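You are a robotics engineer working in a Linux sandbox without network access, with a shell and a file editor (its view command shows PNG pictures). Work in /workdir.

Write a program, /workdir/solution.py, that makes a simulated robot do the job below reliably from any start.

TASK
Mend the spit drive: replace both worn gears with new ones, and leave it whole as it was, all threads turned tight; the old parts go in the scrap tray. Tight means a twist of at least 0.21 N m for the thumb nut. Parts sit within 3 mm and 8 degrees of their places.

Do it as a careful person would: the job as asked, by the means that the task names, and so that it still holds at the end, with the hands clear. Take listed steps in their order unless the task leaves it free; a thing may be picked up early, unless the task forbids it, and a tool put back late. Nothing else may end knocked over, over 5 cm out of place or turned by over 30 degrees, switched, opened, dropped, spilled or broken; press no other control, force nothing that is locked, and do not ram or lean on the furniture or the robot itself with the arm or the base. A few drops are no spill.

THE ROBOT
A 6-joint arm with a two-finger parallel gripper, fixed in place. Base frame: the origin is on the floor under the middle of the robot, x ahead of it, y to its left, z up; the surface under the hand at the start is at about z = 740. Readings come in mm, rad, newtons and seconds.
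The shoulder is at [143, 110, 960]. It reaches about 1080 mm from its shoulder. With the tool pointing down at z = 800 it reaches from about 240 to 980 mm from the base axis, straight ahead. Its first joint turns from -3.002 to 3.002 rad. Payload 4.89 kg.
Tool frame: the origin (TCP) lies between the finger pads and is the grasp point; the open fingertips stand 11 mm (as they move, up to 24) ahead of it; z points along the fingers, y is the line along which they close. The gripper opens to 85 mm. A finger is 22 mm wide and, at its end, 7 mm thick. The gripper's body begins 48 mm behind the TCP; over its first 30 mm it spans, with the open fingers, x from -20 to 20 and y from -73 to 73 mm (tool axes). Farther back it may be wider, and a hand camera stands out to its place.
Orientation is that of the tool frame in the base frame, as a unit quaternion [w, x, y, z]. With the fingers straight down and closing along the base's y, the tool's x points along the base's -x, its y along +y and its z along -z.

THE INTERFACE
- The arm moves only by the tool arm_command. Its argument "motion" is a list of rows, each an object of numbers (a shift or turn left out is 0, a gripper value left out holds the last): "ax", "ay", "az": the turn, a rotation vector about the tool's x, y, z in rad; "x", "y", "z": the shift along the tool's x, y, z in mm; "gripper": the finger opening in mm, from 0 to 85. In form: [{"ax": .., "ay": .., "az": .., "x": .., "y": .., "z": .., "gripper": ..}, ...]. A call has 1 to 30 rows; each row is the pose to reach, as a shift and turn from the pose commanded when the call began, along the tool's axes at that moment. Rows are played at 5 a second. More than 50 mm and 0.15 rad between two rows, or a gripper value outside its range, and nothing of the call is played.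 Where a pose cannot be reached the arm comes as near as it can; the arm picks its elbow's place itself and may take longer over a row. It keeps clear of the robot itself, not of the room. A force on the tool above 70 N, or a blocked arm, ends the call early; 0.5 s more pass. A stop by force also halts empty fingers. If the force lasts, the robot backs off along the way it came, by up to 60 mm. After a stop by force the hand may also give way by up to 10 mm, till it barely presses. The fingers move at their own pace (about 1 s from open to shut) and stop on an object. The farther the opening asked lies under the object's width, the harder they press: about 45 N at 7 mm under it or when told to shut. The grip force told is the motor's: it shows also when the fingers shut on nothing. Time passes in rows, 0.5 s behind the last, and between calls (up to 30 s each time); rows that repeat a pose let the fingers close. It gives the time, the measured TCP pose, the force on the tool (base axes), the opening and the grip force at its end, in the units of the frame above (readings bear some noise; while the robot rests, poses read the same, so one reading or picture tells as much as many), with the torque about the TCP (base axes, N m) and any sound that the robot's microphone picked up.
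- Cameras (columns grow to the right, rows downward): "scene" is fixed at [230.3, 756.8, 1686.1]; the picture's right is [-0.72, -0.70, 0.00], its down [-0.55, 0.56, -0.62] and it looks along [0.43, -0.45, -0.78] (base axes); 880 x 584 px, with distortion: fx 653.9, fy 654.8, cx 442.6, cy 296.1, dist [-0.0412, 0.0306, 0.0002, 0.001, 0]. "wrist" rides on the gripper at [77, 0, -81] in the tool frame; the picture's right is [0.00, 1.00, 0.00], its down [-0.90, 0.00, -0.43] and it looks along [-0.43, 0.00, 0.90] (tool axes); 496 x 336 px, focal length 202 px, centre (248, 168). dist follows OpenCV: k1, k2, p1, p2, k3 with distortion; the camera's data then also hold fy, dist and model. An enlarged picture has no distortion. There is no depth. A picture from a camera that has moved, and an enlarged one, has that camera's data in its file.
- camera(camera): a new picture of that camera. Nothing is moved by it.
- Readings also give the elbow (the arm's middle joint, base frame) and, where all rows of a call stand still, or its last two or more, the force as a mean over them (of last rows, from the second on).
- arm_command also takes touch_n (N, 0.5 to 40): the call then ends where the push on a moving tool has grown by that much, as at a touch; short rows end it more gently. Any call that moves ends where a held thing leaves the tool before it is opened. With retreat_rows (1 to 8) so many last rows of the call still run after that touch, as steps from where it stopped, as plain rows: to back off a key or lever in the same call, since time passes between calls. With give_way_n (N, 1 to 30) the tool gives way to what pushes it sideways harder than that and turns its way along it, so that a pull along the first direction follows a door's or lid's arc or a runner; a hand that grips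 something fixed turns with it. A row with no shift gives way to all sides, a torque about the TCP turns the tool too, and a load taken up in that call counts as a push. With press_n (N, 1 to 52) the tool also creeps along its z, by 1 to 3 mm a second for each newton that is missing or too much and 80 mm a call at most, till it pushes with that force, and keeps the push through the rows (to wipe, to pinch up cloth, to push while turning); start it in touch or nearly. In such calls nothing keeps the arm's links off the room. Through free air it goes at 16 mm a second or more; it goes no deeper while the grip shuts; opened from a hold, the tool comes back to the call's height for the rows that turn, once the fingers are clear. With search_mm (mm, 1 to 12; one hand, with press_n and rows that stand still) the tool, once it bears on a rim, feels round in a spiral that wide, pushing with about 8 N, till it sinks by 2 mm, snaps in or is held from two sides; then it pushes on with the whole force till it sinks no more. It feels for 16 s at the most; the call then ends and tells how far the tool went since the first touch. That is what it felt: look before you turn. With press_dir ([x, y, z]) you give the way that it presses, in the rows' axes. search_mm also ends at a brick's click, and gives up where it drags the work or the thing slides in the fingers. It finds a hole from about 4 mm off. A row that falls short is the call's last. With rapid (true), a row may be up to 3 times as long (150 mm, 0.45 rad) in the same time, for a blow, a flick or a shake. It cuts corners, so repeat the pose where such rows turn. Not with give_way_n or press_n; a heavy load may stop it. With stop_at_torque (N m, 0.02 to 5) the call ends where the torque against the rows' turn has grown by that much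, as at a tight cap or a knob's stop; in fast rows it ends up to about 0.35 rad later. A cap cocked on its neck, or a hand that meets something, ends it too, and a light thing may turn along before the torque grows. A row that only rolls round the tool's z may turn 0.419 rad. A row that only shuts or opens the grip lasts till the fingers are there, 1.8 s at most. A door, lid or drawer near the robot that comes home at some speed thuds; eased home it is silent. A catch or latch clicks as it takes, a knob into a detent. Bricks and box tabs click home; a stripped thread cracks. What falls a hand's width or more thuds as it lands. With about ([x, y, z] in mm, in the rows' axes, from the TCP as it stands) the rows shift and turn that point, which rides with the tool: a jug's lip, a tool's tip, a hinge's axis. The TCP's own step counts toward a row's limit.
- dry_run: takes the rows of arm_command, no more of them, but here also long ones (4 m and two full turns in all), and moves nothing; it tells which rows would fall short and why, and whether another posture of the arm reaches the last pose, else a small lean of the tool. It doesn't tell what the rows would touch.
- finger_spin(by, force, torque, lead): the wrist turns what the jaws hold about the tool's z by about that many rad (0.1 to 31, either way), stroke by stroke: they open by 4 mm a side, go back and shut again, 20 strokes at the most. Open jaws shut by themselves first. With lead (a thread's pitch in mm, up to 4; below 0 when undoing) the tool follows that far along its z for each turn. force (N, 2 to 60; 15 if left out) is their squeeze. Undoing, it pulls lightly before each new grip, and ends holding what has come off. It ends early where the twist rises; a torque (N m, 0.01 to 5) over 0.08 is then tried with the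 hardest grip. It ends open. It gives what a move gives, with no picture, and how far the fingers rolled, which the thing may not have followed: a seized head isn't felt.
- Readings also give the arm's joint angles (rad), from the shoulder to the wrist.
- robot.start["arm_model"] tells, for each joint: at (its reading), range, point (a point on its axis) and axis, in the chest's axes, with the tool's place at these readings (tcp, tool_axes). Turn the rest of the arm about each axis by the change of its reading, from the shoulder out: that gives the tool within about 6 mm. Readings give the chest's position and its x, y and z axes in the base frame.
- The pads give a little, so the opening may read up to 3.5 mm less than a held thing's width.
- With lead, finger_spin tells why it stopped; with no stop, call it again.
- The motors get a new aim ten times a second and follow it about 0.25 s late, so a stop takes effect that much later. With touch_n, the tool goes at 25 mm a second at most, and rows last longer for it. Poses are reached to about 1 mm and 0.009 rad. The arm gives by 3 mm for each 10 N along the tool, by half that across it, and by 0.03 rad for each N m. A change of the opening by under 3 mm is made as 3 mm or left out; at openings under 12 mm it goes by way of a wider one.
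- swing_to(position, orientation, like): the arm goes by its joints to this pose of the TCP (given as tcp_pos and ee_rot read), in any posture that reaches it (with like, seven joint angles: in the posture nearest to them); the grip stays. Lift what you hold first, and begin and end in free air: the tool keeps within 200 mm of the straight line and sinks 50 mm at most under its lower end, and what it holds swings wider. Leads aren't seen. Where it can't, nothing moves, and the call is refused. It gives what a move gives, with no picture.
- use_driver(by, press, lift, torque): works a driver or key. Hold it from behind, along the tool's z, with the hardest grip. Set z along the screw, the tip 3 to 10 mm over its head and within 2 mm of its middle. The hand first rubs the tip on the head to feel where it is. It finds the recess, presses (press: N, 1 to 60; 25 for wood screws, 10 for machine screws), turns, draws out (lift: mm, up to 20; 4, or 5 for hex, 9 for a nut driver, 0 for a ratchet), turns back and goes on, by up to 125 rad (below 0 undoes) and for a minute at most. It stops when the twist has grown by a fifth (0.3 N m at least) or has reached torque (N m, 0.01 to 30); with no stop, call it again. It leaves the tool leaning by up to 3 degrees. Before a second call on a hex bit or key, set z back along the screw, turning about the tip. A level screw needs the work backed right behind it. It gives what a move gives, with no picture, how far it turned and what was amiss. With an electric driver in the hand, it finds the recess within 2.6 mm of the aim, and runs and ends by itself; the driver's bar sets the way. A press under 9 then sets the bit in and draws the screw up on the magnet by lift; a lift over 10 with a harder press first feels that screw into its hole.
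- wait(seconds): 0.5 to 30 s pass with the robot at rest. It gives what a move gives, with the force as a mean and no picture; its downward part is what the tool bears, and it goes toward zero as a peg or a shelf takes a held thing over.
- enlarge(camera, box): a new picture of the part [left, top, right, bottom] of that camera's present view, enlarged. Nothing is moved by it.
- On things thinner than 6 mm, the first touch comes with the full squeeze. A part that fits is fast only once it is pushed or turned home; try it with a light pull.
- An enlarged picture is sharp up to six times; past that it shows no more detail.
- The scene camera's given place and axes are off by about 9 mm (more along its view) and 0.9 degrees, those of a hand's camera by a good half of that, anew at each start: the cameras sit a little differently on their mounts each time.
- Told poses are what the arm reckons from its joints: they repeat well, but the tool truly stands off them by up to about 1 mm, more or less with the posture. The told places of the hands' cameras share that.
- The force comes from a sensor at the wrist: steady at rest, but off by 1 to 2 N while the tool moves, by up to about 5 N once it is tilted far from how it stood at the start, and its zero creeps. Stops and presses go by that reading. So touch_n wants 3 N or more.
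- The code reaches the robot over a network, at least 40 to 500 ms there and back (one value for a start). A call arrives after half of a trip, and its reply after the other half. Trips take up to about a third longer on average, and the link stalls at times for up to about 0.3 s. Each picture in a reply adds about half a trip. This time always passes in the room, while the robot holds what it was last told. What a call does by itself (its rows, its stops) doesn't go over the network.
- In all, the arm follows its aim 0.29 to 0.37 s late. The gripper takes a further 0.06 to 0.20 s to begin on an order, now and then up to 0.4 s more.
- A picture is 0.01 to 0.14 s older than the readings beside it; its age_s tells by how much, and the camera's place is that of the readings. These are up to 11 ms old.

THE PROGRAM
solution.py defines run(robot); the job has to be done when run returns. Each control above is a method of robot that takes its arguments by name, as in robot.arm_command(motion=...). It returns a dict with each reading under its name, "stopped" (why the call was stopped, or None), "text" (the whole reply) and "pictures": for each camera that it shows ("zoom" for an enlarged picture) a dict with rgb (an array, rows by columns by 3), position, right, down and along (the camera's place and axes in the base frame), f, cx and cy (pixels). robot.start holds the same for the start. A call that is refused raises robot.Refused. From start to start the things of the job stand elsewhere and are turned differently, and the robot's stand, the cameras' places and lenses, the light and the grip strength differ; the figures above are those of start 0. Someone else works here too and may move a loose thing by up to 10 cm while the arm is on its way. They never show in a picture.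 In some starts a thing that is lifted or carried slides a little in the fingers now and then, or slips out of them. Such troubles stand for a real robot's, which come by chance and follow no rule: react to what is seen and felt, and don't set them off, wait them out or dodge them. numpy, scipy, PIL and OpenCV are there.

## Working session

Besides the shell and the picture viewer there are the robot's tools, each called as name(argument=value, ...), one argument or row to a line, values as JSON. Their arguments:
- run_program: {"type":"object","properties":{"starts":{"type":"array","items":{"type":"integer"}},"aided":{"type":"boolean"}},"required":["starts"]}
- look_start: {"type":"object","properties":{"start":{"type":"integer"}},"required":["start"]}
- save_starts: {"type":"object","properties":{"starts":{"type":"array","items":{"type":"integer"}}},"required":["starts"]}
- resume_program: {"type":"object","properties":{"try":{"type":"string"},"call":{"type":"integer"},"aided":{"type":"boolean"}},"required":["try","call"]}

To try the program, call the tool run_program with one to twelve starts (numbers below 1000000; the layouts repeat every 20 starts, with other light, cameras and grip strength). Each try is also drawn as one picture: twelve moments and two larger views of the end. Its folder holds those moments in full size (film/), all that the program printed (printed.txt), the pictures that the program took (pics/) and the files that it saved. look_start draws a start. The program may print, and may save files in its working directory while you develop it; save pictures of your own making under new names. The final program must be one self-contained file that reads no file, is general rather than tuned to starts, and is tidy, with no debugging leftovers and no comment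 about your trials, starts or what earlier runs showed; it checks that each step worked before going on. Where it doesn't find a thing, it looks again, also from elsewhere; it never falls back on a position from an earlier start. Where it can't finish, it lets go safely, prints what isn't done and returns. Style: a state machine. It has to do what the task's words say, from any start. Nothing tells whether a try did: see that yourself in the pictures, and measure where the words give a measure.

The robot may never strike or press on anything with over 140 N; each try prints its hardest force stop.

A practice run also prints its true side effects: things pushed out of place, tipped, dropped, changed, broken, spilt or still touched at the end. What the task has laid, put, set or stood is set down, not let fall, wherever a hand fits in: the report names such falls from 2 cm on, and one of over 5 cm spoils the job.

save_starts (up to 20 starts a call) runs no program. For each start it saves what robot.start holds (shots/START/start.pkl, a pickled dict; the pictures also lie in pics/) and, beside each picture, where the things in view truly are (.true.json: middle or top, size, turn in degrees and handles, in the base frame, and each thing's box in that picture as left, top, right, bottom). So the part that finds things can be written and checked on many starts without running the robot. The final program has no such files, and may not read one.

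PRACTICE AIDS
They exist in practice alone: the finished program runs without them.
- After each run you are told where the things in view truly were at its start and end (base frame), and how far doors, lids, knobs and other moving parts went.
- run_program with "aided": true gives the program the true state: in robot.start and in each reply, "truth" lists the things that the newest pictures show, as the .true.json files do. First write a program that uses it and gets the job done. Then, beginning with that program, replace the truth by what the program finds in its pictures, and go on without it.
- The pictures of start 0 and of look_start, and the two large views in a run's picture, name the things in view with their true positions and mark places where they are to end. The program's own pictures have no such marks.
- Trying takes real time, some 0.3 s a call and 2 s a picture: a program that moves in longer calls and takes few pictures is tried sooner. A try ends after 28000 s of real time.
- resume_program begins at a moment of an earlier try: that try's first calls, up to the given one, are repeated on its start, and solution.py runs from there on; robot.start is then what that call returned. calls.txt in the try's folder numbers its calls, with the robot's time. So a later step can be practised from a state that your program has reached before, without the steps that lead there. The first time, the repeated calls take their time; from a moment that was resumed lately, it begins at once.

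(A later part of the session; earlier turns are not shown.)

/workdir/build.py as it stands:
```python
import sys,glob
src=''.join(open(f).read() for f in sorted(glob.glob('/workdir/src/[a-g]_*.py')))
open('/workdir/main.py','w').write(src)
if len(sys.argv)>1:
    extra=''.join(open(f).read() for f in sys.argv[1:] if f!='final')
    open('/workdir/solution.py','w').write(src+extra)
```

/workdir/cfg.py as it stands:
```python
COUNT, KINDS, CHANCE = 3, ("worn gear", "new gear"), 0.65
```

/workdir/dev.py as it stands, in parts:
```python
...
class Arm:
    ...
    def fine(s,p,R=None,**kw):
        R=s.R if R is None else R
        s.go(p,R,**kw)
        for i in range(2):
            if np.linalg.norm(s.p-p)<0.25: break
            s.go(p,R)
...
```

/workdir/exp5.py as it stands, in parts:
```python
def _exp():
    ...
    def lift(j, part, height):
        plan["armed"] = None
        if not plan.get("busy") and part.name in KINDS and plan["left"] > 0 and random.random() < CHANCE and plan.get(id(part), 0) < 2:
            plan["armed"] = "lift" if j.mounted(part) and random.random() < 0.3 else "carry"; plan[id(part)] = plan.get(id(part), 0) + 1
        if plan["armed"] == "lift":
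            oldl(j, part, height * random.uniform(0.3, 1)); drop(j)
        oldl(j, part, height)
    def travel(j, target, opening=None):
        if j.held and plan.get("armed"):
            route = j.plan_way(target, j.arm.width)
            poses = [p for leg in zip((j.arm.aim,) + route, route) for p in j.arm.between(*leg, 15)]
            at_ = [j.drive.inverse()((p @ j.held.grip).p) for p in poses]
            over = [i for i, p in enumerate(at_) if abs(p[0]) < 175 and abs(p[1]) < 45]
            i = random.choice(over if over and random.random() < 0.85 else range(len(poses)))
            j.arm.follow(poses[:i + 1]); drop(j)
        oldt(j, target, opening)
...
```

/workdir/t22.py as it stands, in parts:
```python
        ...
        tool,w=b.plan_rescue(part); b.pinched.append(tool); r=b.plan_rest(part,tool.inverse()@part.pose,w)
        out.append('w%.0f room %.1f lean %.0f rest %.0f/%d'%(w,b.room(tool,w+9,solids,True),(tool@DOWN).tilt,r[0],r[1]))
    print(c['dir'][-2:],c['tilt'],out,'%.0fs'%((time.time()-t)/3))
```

```bash
cd /workdir; export OMP_NUM_THREADS=1; sed -i "s/'w%.0f room/'w%.1f room/; s/for i in range(2):/for i in range(1):/" t24.py; timeout 550 python3 t24.py 028 024 | awk '{print $0}' | grep "w15.0"; sed 's/over = \[i for i, p in enumerate(at_) if abs(p\[0\]) < 175 and abs(p\[1\]) < 45\]/over = [i for i, p in enumerate(at_) if 95 < abs(p[0]) < 150 and abs(p[1]) < 36] or [i for i, p in enumerate(at_) if abs(p[0]) < 175 and abs(p[1]) < 45]/; s/random.random() < 0.3 else/random.random() < 0.1 else/; s/< 0.85/< 1/' exp5.py > exp6.py; diff exp5.py exp6.py | grep -c '^>'; echo 'COUNT, KINDS, CHANCE = 3, ("worn gear", "new gear"), 0.8' > cfg.py; python3 build.py hook.py cfg.py exp6.py
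```

```text
25 131 [130.  -20.9] w15.0 room 0.8 lean 23 rest 112/1 10s
3
```

run_program(
  starts=[145,159,141,144,147,148,151,154],
  aided=true,
)

```text
start 145: the program ran to its end; ended at 945 s after 421 calls; force stops 0; side effects: none; picture: runs/029_start145/film.png
truly, at the start (base frame, mm): spit gear middle [685.0, 355.0, 770.0], turned -90.0 degrees; spit gear middle [685.0, 271.0, 770.0], turned -90.0 degrees; spit gear middle [685.0, 187.0, 770.0], turned -90.0 degrees; idler gear middle [740.0, 449.0, 752.0], turned 102.0 degrees; idler gear middle [762.0, 298.0, 752.0], turned -170.0 degrees; crank gear middle [684.0, 145.0, 773.0], turned -75.0 degrees; drive cover middle [685.0, 250.0, 787.0], turned -90.0 degrees; thumb nut middle [685.0, 404.0, 785.0], turned -90.0 degrees; thumb nut middle [685.0, 96.0, 785.0], turned -90.0 degrees; hand crank middle [661.0, 139.0, 814.0], turned -75.0 degrees; scrap tray top [650.0, -55.0, 744.0], turned -90.0 degrees; scrap tray middle [650.0, -55.0, 755.0], turned -90.0 degrees; leaflet middle [936.0, 140.0, 873.0], turned -79.0 degrees
truly, at the end (base frame, mm): spit gear middle [685.0, 355.0, 770.0], turned -90.0 degrees; spit gear middle [685.0, 271.0, 770.0], turned -90.0 degrees; spit gear middle [685.0, 187.0, 770.0], turned -90.0 degrees; crank gear middle [685.0, 145.0, 773.0], turned -78.0 degrees; drive cover middle [686.0, 250.0, 787.0], turned -90.0 degrees; thumb nut middle [685.0, 404.0, 785.0], turned -112.0 degrees; thumb nut middle [685.0, 96.0, 785.0], turned -153.0 degrees; hand crank middle [662.0, 138.0, 814.0], turned -73.0 degrees; worn gear middle [651.0, -29.0, 756.0], turned -68.0 degrees; worn gear middle [651.0, -82.0, 756.0], turned -113.0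 degrees; scrap tray top [650.0, -55.0, 744.0], turned -90.0 degrees; scrap tray middle [650.0, -55.0, 755.0], turned -90.0 degrees
300 Setback while trying to put the worn gears in the tray: injected slip of the worn gear
382 Setback while trying to put the worn gears in the tray: injected slip of the worn gear
528 Setback while trying to fit the new gears: injected slip of the new gear
945 The spit drive is mended.

start 159: the program ran to its end; ended at 1105 s after 421 calls; force stops 0; side effects: none; picture: runs/029_start159/film.png
truly, at the start (base frame, mm): spit gear middle [735.0, 405.0, 770.0], turned -90.0 degrees; spit gear middle [735.0, 321.0, 770.0], turned -90.0 degrees; spit gear middle [735.0, 237.0, 770.0], turned -90.0 degrees; idler gear middle [750.0, 553.0, 752.0], turned -10.0 degrees; idler gear middle [602.0, 339.0, 752.0], turned -156.0 degrees; crank gear middle [734.0, 195.0, 773.0], turned -75.0 degrees; drive cover middle [735.0, 300.0, 787.0], turned -90.0 degrees; thumb nut middle [735.0, 454.0, 785.0], turned -90.0 degrees; thumb nut middle [735.0, 146.0, 785.0], turned -90.0 degrees; hand crank middle [711.0, 189.0, 814.0], turned -75.0 degrees; scrap tray top [700.0, -5.0, 744.0], turned -90.0 degrees; scrap tray middle [700.0, -5.0, 755.0], turned -90.0 degrees
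truly, at the end (base frame, mm): spit gear middle [735.0, 405.0, 770.0], turned -90.0 degrees; spit gear middle [735.0, 321.0, 770.0], turned -90.0 degrees; spit gear middle [735.0, 237.0, 770.0], turned -90.0 degrees; crank gear middle [735.0, 195.0, 773.0], turned -78.0 degrees; drive cover middle [736.0, 300.0, 787.0], turned -90.0 degrees; thumb nut middle [735.0, 454.0, 785.0], turned -156.0 degrees; thumb nut middle [735.0, 146.0, 785.0], turned 164.0 degrees; hand crank middle [712.0, 190.0, 814.0], turned -79.0 degrees; worn gear middle [701.0, 22.0, 756.0], turned -152.0 degrees; worn gear middle [700.0, -34.0, 756.0], turned -68.0 degrees; scrap tray top [700.0, -5.0, 744.0], turned -90.0 degrees; scrap tray middle [700.0, -5.0, 755.0], turned -90.0 degrees
382 Setback while trying to fit the new gears: injected slip of the new gear
499 Setback while trying to put the worn gears in the tray: injected slip of the worn gear
549 Setback while trying to put the worn gears in the tray: the held part slipped out
643 Setback while trying to put the worn gears in the tray: injected slip of the worn gear
1104 The spit drive is mended.

start 141: the program ran to its end; ended at 962 s after 412 calls; force stops 0; side effects: none; picture: runs/029_start141/film.png
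truly, at the start (base frame, mm): spit gear middle [735.0, 355.0, 770.0], turned -90.0 degrees; spit gear middle [735.0, 271.0, 770.0], turned -90.0 degrees; spit gear middle [735.0, 187.0, 770.0], turned -90.0 degrees; idler gear middle [578.0, 437.0, 752.0], turned 6.0 degrees; idler gear middle [876.0, 427.0, 752.0], turned -129.0 degrees; crank gear middle [734.0, 145.0, 773.0], turned -75.0 degrees; drive cover middle [735.0, 250.0, 787.0], turned -90.0 degrees; thumb nut middle [735.0, 404.0, 785.0], turned -90.0 degrees; thumb nut middle [735.0, 96.0, 785.0], turned -90.0 degrees; hand crank middle [711.0, 139.0, 814.0], turned -75.0 degrees; scrap tray top [700.0, -55.0, 744.0], turned -90.0 degrees
truly, at the end (base frame, mm): spit gear middle [735.0, 355.0, 770.0], turned -90.0 degrees; spit gear middle [735.0, 271.0, 770.0], turned -90.0 degrees; spit gear middle [735.0, 187.0, 770.0], turned -89.0 degrees; crank gear middle [735.0, 145.0, 773.0], turned -78.0 degrees; drive cover middle [736.0, 250.0, 787.0], turned -90.0 degrees; thumb nut middle [735.0, 404.0, 785.0], turned -141.0 degrees; thumb nut middle [735.0, 96.0, 785.0], turned -143.0 degrees; hand crank middle [712.0, 139.0, 814.0], turned -75.0 degrees; worn gear middle [701.0, -28.0, 756.0], turned -68.0 degrees; worn gear middle [700.0, -82.0, 756.0], turned -68.0 degrees; scrap tray top [700.0, -55.0, 744.0], turned -90.0 degrees; scrap tray middle [700.0, -55.0, 755.0], turned -90.0 degrees; leaflet middle [926.0, 131.0, 873.0], turned -97.0 degrees
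360 Setback while trying to fit the new gears: injected slip of the new gear
401 Setback while trying to fit the new gears: injected slip of the new gear
583 Setback while trying to fit the new gears: injected slip of the new gear
962 The spit drive is mended.

start 144: the program ran to its end; ended at 998 s after 441 calls; force stops 0; side effects: none; picture: runs/029_start144/film.png
truly, at the start (base frame, mm): spit gear middle [635.0, 605.0, 770.0], turned -90.0 degrees; spit gear middle [635.0, 521.0, 770.0], turned -90.0 degrees; spit gear middle [635.0, 437.0, 770.0], turned -90.0 degrees; idler gear middle [714.0, 647.0, 752.0], turned -125.0 degrees; idler gear middle [467.0, 602.0, 752.0], turned -171.0 degrees; crank gear middle [634.0, 395.0, 773.0], turned -75.0 degrees; drive cover middle [635.0, 500.0, 787.0], turned -90.0 degrees; thumb nut middle [635.0, 654.0, 785.0], turned -90.0 degrees; thumb nut middle [635.0, 346.0, 785.0], turned -90.0 degrees; hand crank middle [611.0, 389.0, 814.0], turned -75.0 degrees; scrap tray top [600.0, 195.0, 744.0], turned -90.0 degrees
truly, at the end (base frame, mm): spit gear middle [635.0, 605.0, 770.0], turned -90.0 degrees; spit gear middle [635.0, 521.0, 770.0], turned -90.0 degrees; spit gear middle [635.0, 437.0, 770.0], turned -91.0 degrees; crank gear middle [634.0, 395.0, 773.0], turned -77.0 degrees; drive cover middle [635.0, 500.0, 787.0], turned -90.0 degrees; thumb nut middle [635.0, 654.0, 785.0], turned -143.0 degrees; thumb nut middle [635.0, 346.0, 785.0], turned -144.0 degrees; hand crank middle [611.0, 387.0, 813.0], turned -72.0 degrees; worn gear middle [601.0, 223.0, 756.0], turned -67.0 degrees; worn gear middle [598.0, 168.0, 756.0], turned -45.0 degrees; scrap tray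 top [600.0, 195.0, 744.0], turned -90.0 degrees; scrap tray middle [600.0, 195.0, 755.0], turned -90.0 degrees
315 Setback while trying to put the worn gears in the tray: injected slip of the worn gear
349 Setback while trying to put the worn gears in the tray: injected slip of the worn gear
519 Setback while trying to fit the new gears: injected slip of the new gear
998 The spit drive is mended.

start 147: the program ran to its end; ended at 954 s after 425 calls; force stops 0; side effects: spit worn1 was dropped, not set down; picture: runs/029_start147/film.png
truly, at the start (base frame, mm): spit gear middle [685.0, 505.0, 770.0], turned -90.0 degrees; spit gear middle [685.0, 421.0, 770.0], turned -90.0 degrees; spit gear middle [685.0, 337.0, 770.0], turned -90.0 degrees; idler gear middle [550.0, 610.0, 752.0], turned 26.0 degrees; idler gear middle [727.0, 669.0, 752.0], turned -80.0 degrees; crank gear middle [684.0, 295.0, 773.0], turned -75.0 degrees; drive cover middle [685.0, 400.0, 787.0], turned -90.0 degrees; thumb nut middle [685.0, 554.0, 785.0], turned -90.0 degrees; thumb nut middle [685.0, 246.0, 785.0], turned -90.0 degrees; hand crank middle [661.0, 289.0, 814.0], turned -75.0 degrees; scrap tray top [650.0, 95.0, 744.0], turned -90.0 degrees; scrap tray middle [650.0, 95.0, 755.0], turned -90.0 degrees
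truly, at the end (base frame, mm): spit gear middle [685.0, 505.0, 770.0], turned -90.0 degrees; spit gear middle [685.0, 421.0, 770.0], turned -90.0 degrees; spit gear middle [685.0, 337.0, 770.0], turned -89.0 degrees; crank gear middle [685.0, 295.0, 773.0], turned -79.0 degrees; drive cover middle [686.0, 400.0, 787.0], turned -90.0 degrees; thumb nut middle [685.0, 554.0, 785.0], turned -149.0 degrees; thumb nut middle [685.0, 246.0, 785.0], turned -139.0 degrees; hand crank middle [662.0, 290.0, 814.0], turned -78.0 degrees; worn gear middle [650.0, 121.0, 756.0], turned -166.0 degrees; worn gear middle [651.0, 66.0, 756.0], turned -46.0 degrees; scrap tray top [650.0, 95.0, 744.0], turned -90.0 degrees; scrap tray middle [650.0, 95.0, 755.0], turned -90.0 degrees
304 Setback while trying to put the worn gears in the tray: injected slip of the worn gear
380 Setback while trying to put the worn gears in the tray: injected slip of the worn gear
504 Setback while trying to put the worn gears in the tray: injected slip of the worn gear
954 The spit drive is mended.

start 148: the program ran to its end; ended at 1172 s after 507 calls; force stops 0; side effects: none; picture: runs/029_start148/film.png
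truly, at the start (base frame, mm): spit gear middle [685.0, 305.0, 770.0], turned -90.0 degrees; spit gear middle [685.0, 221.0, 770.0], turned -90.0 degrees; spit gear middle [685.0, 137.0, 770.0], turned -90.0 degrees; idler gear middle [678.0, 472.0, 752.0], turned -128.0 degrees; idler gear middle [529.0, 456.0, 752.0], turned -25.0 degrees; crank gear middle [684.0, 95.0, 773.0], turned -75.0 degrees; drive cover middle [685.0, 200.0, 787.0], turned -90.0 degrees; thumb nut middle [685.0, 354.0, 785.0], turned -90.0 degrees; thumb nut middle [685.0, 46.0, 785.0], turned -90.0 degrees; hand crank middle [661.0, 89.0, 814.0], turned -75.0 degrees; scrap tray top [650.0, -105.0, 744.0], turned -90.0 degrees
truly, at the end (base frame, mm): spit gear middle [685.0, 305.0, 770.0], turned -92.0 degrees; spit gear middle [685.0, 221.0, 770.0], turned -90.0 degrees; spit gear middle [685.0, 137.0, 770.0], turned -90.0 degrees; crank gear middle [685.0, 95.0, 773.0], turned -78.0 degrees; drive cover middle [686.0, 200.0, 787.0], turned -90.0 degrees; thumb nut middle [685.0, 354.0, 785.0], turned -143.0 degrees; thumb nut middle [685.0, 46.0, 785.0], turned -139.0 degrees; hand crank middle [662.0, 89.0, 814.0], turned -75.0 degrees; worn gear middle [651.0, -78.0, 756.0], turned -67.0 degrees; worn gear middle [650.0, -135.0, 756.0], turned 70.0 degrees; scrap tray top [650.0, -105.0, 744.0], turned -90.0 degrees; scrap tray middle [650.0, -105.0, 755.0], turned -90.0 degrees
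87 Setback while trying to pull the crank: the held part slipped out
404 Setback while trying to put the worn gears in the tray: injected slip of the worn gear
440 Setback while trying to put the worn gears in the tray: injected slip of the worn gear
603 Setback while trying to fit the new gears: injected slip of the new gear
642 Setback while trying to fit the new gears: the new gear is not in the fingers
684 Setback while trying to fit the new gears: the new gear is not in the fingers
850 Setback while trying to put the cover back: the held part slipped out
1143 Setback while trying to push the crank home: the crank does not sit in its place
1172 The spit drive is mended.

start 151: the program ran to its end; ended at 1012 s after 434 calls; force stops 0; side effects: none; picture: runs/029_start151/film.png
truly, at the start (base frame, mm): spit gear middle [635.0, 405.0, 770.0], turned -90.0 degrees; spit gear middle [635.0, 321.0, 770.0], turned -90.0 degrees; spit gear middle [635.0, 237.0, 770.0], turned -90.0 degrees; idler gear middle [506.0, 199.0, 752.0], turned 72.0 degrees; idler gear middle [623.0, 579.0, 752.0], turned -57.0 degrees; crank gear middle [634.0, 195.0, 773.0], turned -75.0 degrees; drive cover middle [635.0, 300.0, 787.0], turned -90.0 degrees; thumb nut middle [635.0, 454.0, 785.0], turned -90.0 degrees; thumb nut middle [635.0, 146.0, 785.0], turned -90.0 degrees; hand crank middle [611.0, 189.0, 814.0], turned -75.0 degrees; scrap tray top [589.0, 66.0, 744.0], turned 155.0 degrees; scrap tray middle [589.0, 66.0, 755.0], turned 155.0 degrees
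truly, at the end (base frame, mm): spit gear middle [635.0, 405.0, 770.0], turned -90.0 degrees; spit gear middle [635.0, 321.0, 770.0], turned -90.0 degrees; spit gear middle [635.0, 237.0, 770.0], turned -86.0 degrees; crank gear middle [635.0, 195.0, 773.0], turned -79.0 degrees; drive cover middle [635.0, 300.0, 787.0], turned -90.0 degrees; thumb nut middle [635.0, 454.0, 785.0], turned -142.0 degrees; thumb nut middle [635.0, 146.0, 785.0], turned -166.0 degrees; hand crank middle [612.0, 188.0, 814.0], turned -73.0 degrees; worn gear middle [565.0, 78.0, 756.0], turned -166.0 degrees; worn gear middle [617.0, 54.0, 756.0], turned -68.0 degrees; scrap tray top [589.0, 66.0, 744.0], turned 155.0 degrees; scrap tray middle [589.0, 66.0, 755.0], turned 155.0 degrees; leaflet middle [855.0, 275.0, 873.0], turned -102.0 degrees
344 Setback while trying to fit the new gears: injected slip of the new gear
430 Setback while trying to fit the new gears: injected slip of the new gear
540 Setback while trying to put the worn gears in the tray: injected slip of the worn gear
582 Setback while trying to put the worn gears in the tray: the worn gear is not in the fingers
1012 The spit drive is mended.

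start 154: the program ran to its end; ended at 1726 s after 803 calls; force stops 0; side effects: none; picture: runs/029_start154/film.png
truly, at the start (base frame, mm): spit gear middle [635.0, 355.0, 770.0], turned -90.0 degrees; spit gear middle [635.0, 271.0, 770.0], turned -90.0 degrees; spit gear middle [635.0, 187.0, 770.0], turned -90.0 degrees; idler gear middle [749.0, 436.0, 752.0], turned -68.0 degrees; idler gear middle [561.0, 682.0, 752.0], turned 21.0 degrees; crank gear middle [634.0, 145.0, 773.0], turned -75.0 degrees; drive cover middle [635.0, 250.0, 787.0], turned -90.0 degrees; thumb nut middle [635.0, 404.0, 785.0], turned -90.0 degrees; thumb nut middle [635.0, 96.0, 785.0], turned -90.0 degrees; hand crank middle [611.0, 139.0, 814.0], turned -75.0 degrees; scrap tray top [600.0, -55.0, 744.0], turned -90.0 degrees; scrap tray middle [600.0, -55.0, 755.0], turned -90.0 degrees
truly, at the end (base frame, mm): spit gear middle [635.0, 355.0, 770.0], turned -90.0 degrees; spit gear middle [635.0, 271.0, 770.0], turned -90.0 degrees; spit gear middle [635.0, 187.0, 770.0], turned -90.0 degrees; crank gear middle [441.0, 230.0, 765.0], turned -130.0 degrees; drive cover middle [636.0, 250.0, 787.0], turned -90.0 degrees; thumb nut middle [635.0, 404.0, 785.0], turned -110.0 degrees; thumb nut middle [635.0, 96.0, 785.0], turned -140.0 degrees; hand crank middle [535.0, 64.0, 751.0], turned -101.0 degrees; worn gear middle [601.0, -28.0, 756.0], turned -68.0 degrees; worn gear middle [601.0, -83.0, 756.0], turned -32.0 degrees; scrap tray top [600.0, -55.0, 744.0], turned -90.0 degrees; scrap tray middle [600.0, -55.0, 755.0], turned -90.0 degrees
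300 Setback while trying to lift the cover: the held part slipped out
351 Setback while trying to put the worn gears in the tray: injected slip of the worn gear
523 Setback while trying to put the worn gears in the tray: injected slip of the worn gear
685 Setback while trying to fit the new gears: injected slip of the new gear
1063 Setback while trying to push the crank home: the crank does not sit in its place
1170 Setback while trying to push the crank home: the crank does not sit in its place
1278 Setback while trying to push the crank home: the crank does not sit in its place
1378 Setback while trying to push the crank home: the crank does not sit in its place
1482 Setback while trying to push the crank home: the crank does not sit in its place
1585 Setback while trying to push the crank home: the crank does not sit in its place
1690 Setback while trying to push the crank home: the crank does not sit in its place
1720 Setback while trying to push the crank home: the held part slipped out
1726 Not done: could not push the crank home. Not in its final place: crank.
```

```bash
cd /workdir; ls; wc -l src/*.py; cat lg.sh; ls tries 2>/dev/null | tail -5
```

```text
__pycache__
a.txt
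b.txt
brown.pkl
build.py
cal.pkl
cases.py
cfg.py
dev.py
dims.py
dims2.py
dims3.py
dims4.py
drops.py
e1.py
e2.py
ed.py
exp1.py
exp2.py
exp3.py
exp4.py
exp5.py
exp6.py
final_027.py
guesses.pkl
hook.py
lay.png
lay.py
lg.sh
m.png
m2.png
main.py
mont.py
offcal.py
ortho.py
pics
poses_crank.pkl
poses_gear.pkl
poses_nut.pkl
rect.py
rp.py
runs
shots
solution.py
src
src_bak018
src_bak019
src_bak022
src_bak025
src_bak028
start0
t1.py
t10.py
t11.py
t12.py
t13.py
t14.py
t15.py
t16.py
t17.py
t18.py
t19.py
t2.py
t20.py
t21.py
t22.py
t23.py
t24.py
t25.py
t26.py
t27.py
t28.py
t29.py
t3.py
t30.py
t31.py
t4.py
t5.py
t6.py
t7.py
t8.py
t9.py
tumbled_023.pkl
  181 src/a_geo.py
  229 src/b_parts.py
  380 src/c_view.py
  216 src/d_arm.py
  226 src/e_bench.py
  442 src/f_worker.py
  213 src/g_job.py
 1887 total
#!/bin/bash
# lg.sh run start from to [all]
f=runs/$1_start$2/log.txt
awk -v a=$3 -v b=$4 '$1+0>=a && $1+0<=b' $f | { if [ -n "$5" ]; then cat; else grep -v "   \. \|fits \|ON_TABLE\|FREE_SPOT\|RECOVER\|SET_UPRIGHT\|^ *[0-9.]* #[0-9]* HUNT\|GRASP"; fi; } | sed 's/array(//g; s/ cpu [0-9.]*//; s/  */ /g; s/Setback while trying to //' | cut -c1-${W:-190}
```

```bash
cd /workdir; cat src/f_worker.py
```

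```text
# ---------------------------------------------------------------------------- looking and handling

TIGHT = 0.45            # N m for the thumb nuts, well over the 0.21 that they need
OVERVIEW = 285          # the height from which the hand surveys the table, at these places in front of the drive:
LOOKOUTS = ((-230, -150), (170, -150), (-30, -270), (-400, -80), (350, -80), (-80, -30))


class Worker(Bench):
    """The skills that the job is made of. Each checks its own work and raises Setback if that failed."""

    def __init__(self, robot):
        super().__init__(Arm(robot))
        self.robot = robot
        self.eyes = Eyes(robot, self.arm)

    # ------------------------------------------------------------------ looking

    def overview(self, x, y):
        tool = self.over(x, y, OVERVIEW)
        self.arm.move(self.arm.aim.at_height(max(self.arm.aim.p[2], tool.p[2])), tool, opening=85)
        return self.eyes.wrist()

    def lookouts(self):
        return [(self.front((*place, 0)), OVERVIEW) for place in LOOKOUTS]

    def look_from(self, point, height, turn=0, opening=None):
        """Brings the hand over a point, so far above the table."""
        self.travel(self.arm.within_reach(hand_at((*point[:2], self.table + height), self.arm.facing + turn)), opening)

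    def align_scene(self, views):
        """Corrects the scene camera's pose so that it sees the drive where it is."""
        seen = next(filter(None, (sight_drive(view, self.drive, 60) for view in views)), self.drive)
        self.eyes.mounts["scene"] = views[0].told.inverse() @ self.drive @ seen.inverse() @ views[0].told
        self.eyes.woods["scene"] = views[0].wood
        for view in views:
            view.camera = view.told @ self.eyes.mounts["scene"]

    def sight_leaflet(self):
        starts = [seen.pose.at_height(self.table) for view in self.views[-3:]
                  for seen in sightings(view, LEAFLET, self.front @ at(y=220), 350, 10, 25, UPRIGHT, keep=2)]
        best = max((refine(self.views, LEAFLET, pose, FLAT, 8) for pose in starts), key=lambda seen: seen.fit, default=None)
        return best.pose if best and best.good(0.3, 0.2) else None

    def on_table(self, views, model, step, fit, around=None, span=620):
        """The poses in which the views show such a thing standing on the table, the surest first."""
        found = []
        for view in views:
            for seen in sightings(view, model, around or self.front, span, step, keep=4):
                amid_wood = view.has("wood", seen.pose(model.surround)).mean()
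                if seen.good(fit, 0.5) and amid_wood > 0.25 and self.arm.spare_reach(hand_at(seen.pose.p, 0)) > -250:
                    found.append((seen.fit * seen.shown + 0.3 * amid_wood + 0.3 * bool(view.tool), seen.pose))
        poses = []
        for _, pose in sorted(found, key=lambda entry: -entry[0]):
            if all(apart(pose, other) > 1.5 * model.radius for other in poses):
                poses.append(pose)
        return poses

    def sight_tray(self):
        """Measures the tray's pose afresh; the gears in it have gone along if it was moved."""
        for point, height in [(self.tray.p, 150), (self.tray.p, 280)] + self.lookouts():
            self.look_from(point, height)
            poses = self.on_table([self.eyes.wrist()], TRAY, 4, 0.5, self.tray, 170)
            if poses:
                carried = at(*poses[0].p, self.tray.yaw + wrap(poses[0].yaw - self.tray.yaw, 180))
                for gear in self.worn:
                    if gear is not self.held and self.in_tray(gear):
                        gear.pose = carried @ self.tray.inverse() @ gear.pose
                self.tray = carried
                return
        raise Setback("the tray does not show")

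    def possible(self, part, pose):
        """Whether a part may lie at a pose, for all that is known to be elsewhere."""
        return self.mounted(part, pose) or clearance(pose(part.model.middle), self.obstacles(part, fine=True)) > 0

    def accept(self, part, seen, fit):
        if seen.good(fit, 0.25) and self.possible(part, seen.pose):
            part.pose, part.lost = seen.pose, False
            return True
        return False

    def inspect(self, part, span=12):
        """Takes a close picture of a part from where the hand is; tells whether it shows there."""
        model = part.model
        view = self.eyes.wrist(part.pose(model.middle), 1.15 * model.radius + span)
        freedom = (10, 10, 10, 5, 5, 30) if part.off and self.mounted(part) else (30, 30, 1, 4, 4, 30) if model is CRANK else FLAT
        seen = sightings(view, model, part.pose, span, 1 + model.radius / 60, 6 if model is COVER else 25, freedom, keep=2)
        return bool(seen) and self.accept(part, seen[0], 0.45)

    def examine(self, part, point):
        """Looks closely at a point from two sides; tells whether the part lies there, whichever way up."""
        model, views, guesses = part.model, [], []
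        nearby = [solid for solid in self.obstacles(part, fine=True) if solid.distance(point) < 2 * model.radius + 20]
        height = max(110, point[2] - self.table + 75) + model.radius * (1 if model is COVER else 0.5)
        for turn in (20, -20) if model is COVER else self.chance.permutation((38, -38)) + self.chance.uniform(-30, 30):
            self.look_from(point, height, turn, 85)
            views.append(self.eyes.wrist(point, np.linalg.norm(model.surface - model.heart, axis=1).max() + 25))
            views[-1].blinds += nearby
            if model.round:
                views[-1].lift_shadows()
            if not guesses:
                starts = views[0].search_cover(part.pose, self.table) if model is COVER else views[0].search_attitudes(model, point, 25)
                fits = [refine(views, model, pose, LOOSE, 3.5) for pose in starts]
                guesses = distinct(model, [seen for seen in fits if self.possible(part, seen.pose)], 6)
                if not guesses or not guesses[0].good(0.4, 0.15):
                    return False
        seen = fit_anyhow(views, model, [guess.pose for guess in guesses], self.table)
        if model.lowest(seen.pose) < self.table + 2:
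            seen.pose = seen.pose.shifted(z=self.table - model.lowest(seen.pose))
        borne = clearance(seen.pose(model.points), nearby + [self.table_top()]) < 6
        coloured = max(view.colour_shares(model, seen.pose)[0] for view in views) > 0.5
        return borne and coloured and self.accept(part, seen, 0.52 if model.round else 0.48)

    def spots(self, view, part):
        """Points at which a picture shows a patch of a part's colour that nothing known explains, the likeliest first."""
        model, eye, cell = part.model, view.camera.p, 4
        ticks = np.arange(-440, 441, cell)
        grid = lifted(np.stack(np.meshgrid(ticks, ticks), axis=-1).reshape(-1, 2) + eye[:2], self.table + 10)

        def blurred(values, width):
            return cv2.GaussianBlur(values.astype(np.float32).reshape(len(ticks), -1), (0, 0), width / cell).ravel()

        def hidden(solids, margin):
            return np.any([solid.hides(grid, eye, -margin) for solid in solids] + [np.zeros(len(grid))], axis=0)

        others = [other for other in self.parts() if other not in (part, self.cover) and not other.lost]
        alike = [solid for other in others if other.model is model or part not in self.new + self.worn for solid in other.bulk()]
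        known = hidden(alike, 4) | hidden(placed(LEAFLET_BULK, self.leaflet) if self.leaflet else [], 12)
        bulk = hidden(placed(DRIVE_BULK[::2], self.drive) + placed(TRAY_BULK, self.tray), 4)
        on_table = blurred(blurred(self.wood(grid - 10 * UP), 40) > 0.1, 40) > 0.95
        patches = cv2.morphologyEx(view.colours[model.probes[0][0]], cv2.MORPH_OPEN, np.ones((3, 3)))
        tint = sample(patches, view.project(grid)) * view.shows(grid) * ~known
        tint *= np.where(bulk, 1 if model is WORN_GEAR else 0.6, on_table)
        size = max(6, 0.6 * model.probes[0][1].std(axis=0).max())
        scores = blurred(tint, size) - 0.9 * blurred(tint, 3.5 * size)
        scores *= 0.45 + 0.55 * np.exp(-(np.linalg.norm((grid - part.pose.p)[:, :2], axis=1) / 130) ** 2)
        points, solids = [], self.obstacles(part, fine=True) + [self.table_top()]
        while len(points) < 3 and scores.max() > 0.12:
            peak = grid[scores.argmax()]
            scores[np.linalg.norm(grid - peak, axis=1) < 20 + model.radius] = 0
            ray = peak + np.arange(90, -1, -3)[:, None] * unit(eye - peak)
            points.append(ray[np.argmax(np.min([solid.distance(ray) for solid in solids], axis=0) < 10.5)])
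        return points

    def hunt(self, part):
        """Looks for a part round its last place, then all over the table."""
        model, tried = part.model, []
        for point, height in [(part.pose.p, 170 + 0.7 * model.radius)] + self.lookouts():
            self.look_from(point, height, opening=85)
            view = self.eyes.wrist()
            standing = self.on_table([view], model, 3, 0.55, self.resting(model, at(*point)), 400) if model.round else []
            spots = [pose(model.heart) for pose in standing] + self.spots(view, part)
            for spot in spots[:1] + spots:
                often = sum(np.linalg.norm(spot - other) < 20 for other in tried) > 2 * (spot is spots[0])
                if not often and clearance(spot, self.obstacles(part, fine=True)) > 0 and self.arm.spare_reach(hand_at(spot, 0)) > -200:
                    tried.append(spot)
                    if self.examine(part, spot):
                        return
        raise Setback(f"the {part.name} is nowhere to be seen")

    def locate(self, part):
        """Brings the open hand over a part and measures its pose; hunts for it and sets it upright if need be."""
        misses = 0
        for _ in range(10):
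            if part.lost:
                self.hunt(part)
            if part in self.worn and self.in_tray(part):
                if part.aside:
                    return
                part.aside = True       # having fallen in, it is taken up once more to be set down properly
            if not self.stands(part) or misses > 2 and not self.mounted(part):
                self.set_upright(part)
                misses = 0
                continue
            before = part.pose = part.pose if self.mounted(part) else self.resting(part.model, part.pose)
            self.travel(backed(self.plan_grip(part), HOVER), part.model.width + PLAY)
            part.lost = not self.inspect(part)
            if not part.lost and apart(before, part.pose) < 8:
                return
            misses += part.lost
        raise Setback(f"the {part.name} does not get to stand in view")

    def sight_held(self, part):
        """Measures how a part sits in the fingers."""
        model = part.model
        view = self.eyes.wrist((self.arm.tool @ part.grip)(model.middle), 1.15 * model.radius + 6)
        seen = sightings(view, model, view.tool @ part.grip, 4, 1, 3 if model is COVER else 15, FREE, keep=2)
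        if not seen or not seen[0].good(0.5, 0.15):
            raise Setback(f"the {part.name} has shifted in the fingers")
        part.grip = view.tool.inverse() @ seen[0].pose

    def confirm_seated(self, part):
        part.pose = part.seat
        part.lost = not self.inspect(part, 6)
        if part.lost or not self.seated(part):
            raise Setback(f"the {part.name} does not sit in its place")

    def meshing_phase(self, pin):
        """The heading of an idler's teeth that suits both spit gears next to a pin; turns one if they differ."""
        along = self.drive.inverse()(pin.p)[0]
        for _ in range(3):
            self.look_from(pin.p, 110, opening=45)
            view, spits = self.eyes.wrist(pin.p, 52), []
            for x in sorted(SPITS, key=lambda x: abs(x - along))[:2]:
                seen = sightings(view, SPIT_GEAR, self.drive @ at(x, 0, GEAR_SEAT), 2, 1, keep=1)
                if not seen or not seen[0].good(0.5):
                    raise Setback("a spit gear does not show")
                spits.append(seen[0].pose)
            spits.sort(key=lambda spit: -abs(wrap(spit.yaw - self.drive.yaw, 22.5)))
            phases = [15 - wrap(spit.yaw - self.drive.yaw, 22.5) * 16 / 12 for spit in spits]
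            mismatch = wrap(phases[0] - phases[1], 30)
            if abs(mismatch) < 6:
                return self.drive.yaw + phases[1] + mismatch / 2
            self.turn_spit(spits[0], mismatch * 12 / 16)
        raise Setback("the spit gears' teeth do not line up")

    # ------------------------------------------------------------------ picking and placing

    def travel(self, target, opening=None):
        self.arm.move(*self.plan_way(target, max(self.arm.width, opening or 0)), opening=opening)
        if self.held:
            self.confirm_hold(self.held)

    def grasp(self, part, tool=None, width=None):
        """Moves the open fingers in round a part and shuts them; by its usual grip unless another is given."""
        tool, part.width = tool or self.plan_grip(part), width or part.model.width
        self.arm.move(backed(tool, HOVER), backed(tool, 24), step=15)
        if self.arm.feel(tool, 6, slow=12 if width else 0) and np.linalg.norm(self.arm.aim.p - tool.p) > 2.5:
            raise Setback(f"the fingers met something on their way to the {part.name}")
        self.arm.grip(0)
        part.grip = self.arm.aim.inverse() @ part.pose
        if width:
            part.width = np.clip(round(self.arm.width), width - 4, width)
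        self.confirm_hold(part)

    def holding(self):
        return self.held is not None and abs(self.arm.width - self.held.width) <= 3

    def confirm_hold(self, part):
        self.held = part
        if not self.holding():
            raise Setback(f"the {part.name} is not in the fingers")

    def lift(self, part, height):
        """Lifts the held part straight up: gently, except for the crank, whose push fit takes a firm pull."""
        part.off, top = True, self.arm.aim.shifted(z=height)
        if part is self.crank and self.mounted(part):
            self.arm.follow(self.arm.between(self.arm.aim, top, 6))
        elif self.arm.feel(top, 20):
            raise Setback(f"the {part.name} is caught")
        self.confirm_hold(part)

    def fetch(self, part):
        """Picks up a located part with an upright grip; one that needs a leaning hand is first set down elsewhere."""
        for _ in range(2):
            self.grasp(part)
            self.lift(part, 45 if self.mounted(part) else 25)
            if (part.grip.inverse() @ DOWN).tilt < 3:
                return
            self.rule_out(part.pose)
            self.park(part)
            self.locate(part)
        raise Setback(f"the {part.name} cannot be gripped upright")

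    def set_upright(self, part):
        """Picks up a part that has tumbled or is hemmed in, and sets it down upright or a step nearer to that."""
        tool, width = self.plan_rescue(part)
        self.travel(backed(tool, HOVER), width + TIGHT_PLAY)
        part.lost = True
        self.pinched.append(tool)
        self.grasp(part, tool, width)
        self.lift(part, 50)
        self.park(part)
        part.lost = True

    def park(self, part):
        """Sets the held part down on the table, keeping a place free for the cover."""
        cover, taken = self.cover, []
        if not cover.off:
            cover.grip, cover.width = self.plan_grip(cover).inverse() @ cover.pose, COVER.width
            taken = placed(COVER.solids, self.free_spot(cover))
        part.pose = self.arm.aim @ part.grip
        for _ in range(3):
            pose = self.free_spot(part, taken)
            if self.set_down(part, pose):
                part.lost = not self.stands(part)
                return
            self.rule_out(pose)
        raise Setback(f"things are in the way of the {part.name}")

    def put_in_tray(self, gear):
        self.sight_tray()
        if not self.set_down(gear, self.tray_spot(gear)):
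            raise Setback("something is in the way in the tray")
        gear.aside = True
        self.sight_tray()
        gear.lost = not self.inspect(gear)
        if gear.lost or not self.in_tray(gear):
            raise Setback("the worn gear does not lie in the tray")

    def set_down(self, part, pose):
        """Lowers the held part until it stands and lets go; tells whether the way down was free."""
        tool = pose @ part.grip.inverse()
        self.travel(tool.shifted(z=40))
        self.arm.feel(tool.shifted(z=-8), 4, slow=13)
        if self.arm.tool.p[2] > tool.p[2] + 9:
            self.arm.move(tool.shifted(z=50))
            return False
        self.let_go(part)
        part.pose = pose
        return True

    def let_go(self, part):
        part.pose, self.held = self.arm.aim @ part.grip, None
        self.arm.grip(part.width + PLAY)
        self.arm.move(backed(self.arm.aim, HOVER), step=15)

    # ------------------------------------------------------------------ fitting

    def insert(self, part, goal, height, force, short=1.5):
        """Lowers the held part onto its pins from a height, trying about if it stops short of the goal."""
        def tool_for(pose):
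            tool = pose @ part.grip.inverse()
            if not part.model.round:
                return tool
            off_square = wrap(hand_yaw(tool) - self.arm.facing)
            return pose @ at(yaw=wrap(off_square, part.model.period) - off_square) @ part.grip.inverse()

        self.travel(tool_for(goal).shifted(z=height + 8))
        self.sight_held(part)
        self.arm.move(tool_for(goal).shifted(z=height), tool_for(goal).shifted(z=26 if part is self.cover else 18), step=10)
        for x, y, turn in ((0, 0, 0), (0, 0, 4), (0, 0, -4), (1.2, 0, 0), (-1.2, 0, 0), (0, 1.2, 0), (0, -1.2, 0)):
            if turn and part.model is not NEW_GEAR:
                continue
            tool = tool_for(goal) @ part.grip @ at(x, y, 0, turn) @ part.grip.inverse()
            if x or y or turn:
                self.arm.move(tool.at_height(self.arm.aim.p[2] + 4), step=5)
            self.arm.feel(tool.shifted(z=-1.2), force, slow=30, creep=2)
            self.confirm_hold(part)
            if self.arm.tool.p[2] < tool.p[2] + short:
                return
        self.arm.move(tool_for(goal).shifted(z=height + 8), step=10)
        raise Setback(f"the {part.name} does not go down to its place")

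    def turn_spit(self, spit, angle):
        """Turns a spit gear anticlockwise by its shaft."""
        shaft = Part("spit gear", SPIT_GEAR, spit, seat=spit)
        self.grasp(shaft)
        self.held = None
        self.arm.roll(-angle, step=3)
        self.let_go(shaft)

    def nut_grip(self, nut, rise):
        """Where the TCP holds a nut that stands so far above its seat."""
        return nut.seat.p + (0, 0, rise + NUT.grip[2] + fingertip(NUT.width))

    def stroke_from(self, nut, yaw, rise):
        self.arm.regrip(yaw, self.nut_grip(nut, rise)[2], NUT.width + 9)
        if abs(self.arm.width - NUT.width) > 3:
            raise Setback("the thumb nut is not in the fingers")

    def straddle(self, nut):
        """Brings the open fingers round a nut on its stud, centred on the stud."""
        tool = hand_at(self.nut_grip(nut, 3), hand_yaw(self.arm.aim))
        self.arm.grip(NUT.width + PLAY)
        self.arm.move(tool.at_height(max(self.arm.aim.p[2], tool.p[2])), step=15)
        if self.arm.feel(tool, 6):
            raise Setback("the fingers met something over the thumb nut")

    def unscrew(self, nut):
        """Turns a nut back stroke by stroke until a light pull lifts it; ends holding it."""
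        turns, nut.width = 5 * nut.off, NUT.width
        self.straddle(nut)
        nut.off = True
        low, high = self.arm.turn_range()
        while turns < 14:
            self.stroke_from(nut, low, min(turns * PITCH, THREAD_START - NUT_SEAT))
            self.arm.roll(low - high, (low - high) / 360 * PITCH - 0.3)
            turns += (high - low) / 360
            nut.grip = self.arm.aim.inverse() @ nut.seat.shifted(z=min(turns * PITCH, THREAD_START - NUT_SEAT))
            if turns > 5 and not self.arm.feel(self.arm.aim.shifted(z=5), 5, slow=5, creep=1):
                return self.confirm_hold(nut)
        raise Setback("the thumb nut does not come off")

    def screw_on(self, nut):
        """Runs a nut down stroke by stroke, then tightens it."""
        self.straddle(nut)
        low, high = self.arm.turn_range()
        for stroke in range(22):
            self.stroke_from(nut, high, 2)
            step = 23 if (stroke + 1) * (high - low) < 5.7 * 360 else 12
            if self.arm.roll(high - low, (high - low) / 360 * PITCH + 0.7, step, stop_at_torque=0.12):
                continue
            self.stroke_from(nut, self.arm.facing + 30 + wrap(hand_yaw(self.arm.aim) - self.arm.facing - 30, 45), 1)
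            tight = self.arm.tighten(TIGHT)
            self.arm.grip(NUT.width + PLAY)
            if tight:
                return self.arm.move(hand_at(self.nut_grip(nut, HOVER), hand_yaw(self.arm.aim)), step=15)
            self.straddle(nut)
        raise Setback("the thumb nut does not get tight")

    def press_home(self, crank):
        """Pushes on the crank's hub with shut fingers, harder each time, until it snaps in."""
        home = hand_at(crank.seat((0, 0, 18 + fingertip(0))), hand_yaw(self.plan_grip(crank)))
        self.arm.move(home.shifted(z=30), step=15)
        self.arm.grip(0)
        self.arm.move(home.shifted(z=10), step=10)
        for depth in range(6, 27, 4):
            self.arm.follow(self.arm.between(self.arm.aim, home.shifted(z=-depth), 1.5))
            if "snap" in self.arm.text or self.arm.push > 48:
                break
        self.arm.move(home.shifted(z=35), step=10)
        self.arm.grip(CRANK.width + PLAY)

    # ------------------------------------------------------------------ getting out of trouble

    def recover(self):
        """Empties the hand, by setting down what it holds, and lifts it clear."""
        for attempt in range(4):
            try:
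                part = self.held
                if self.holding() and attempt >= 2:
                    self.arm.feel(self.arm.aim.at_height(self.table), 4)
                elif self.holding() and not self.arm.feel(self.arm.aim.shifted(z=30), 15):
                    self.park(part)
                if self.held:
                    part.pose, part.lost, self.held = self.arm.aim @ part.grip, True, None
                if self.arm.squeeze > 5:
                    self.arm.grip(np.clip(self.arm.width + TIGHT_PLAY, 15, 85))
                out = backed(self.arm.aim, 30)
                self.arm.move(out, out.at_height(max(out.p[2], self.table + 130)), step=15)
                return
            except (Setback, self.robot.Refused):
                continue

    def stand_back(self):
        if self.front:
            try:
                self.travel(self.over(0, -200, 260))
            except (Setback, self.robot.Refused) as why:
                print(f"Could not stand back: {why}")
```

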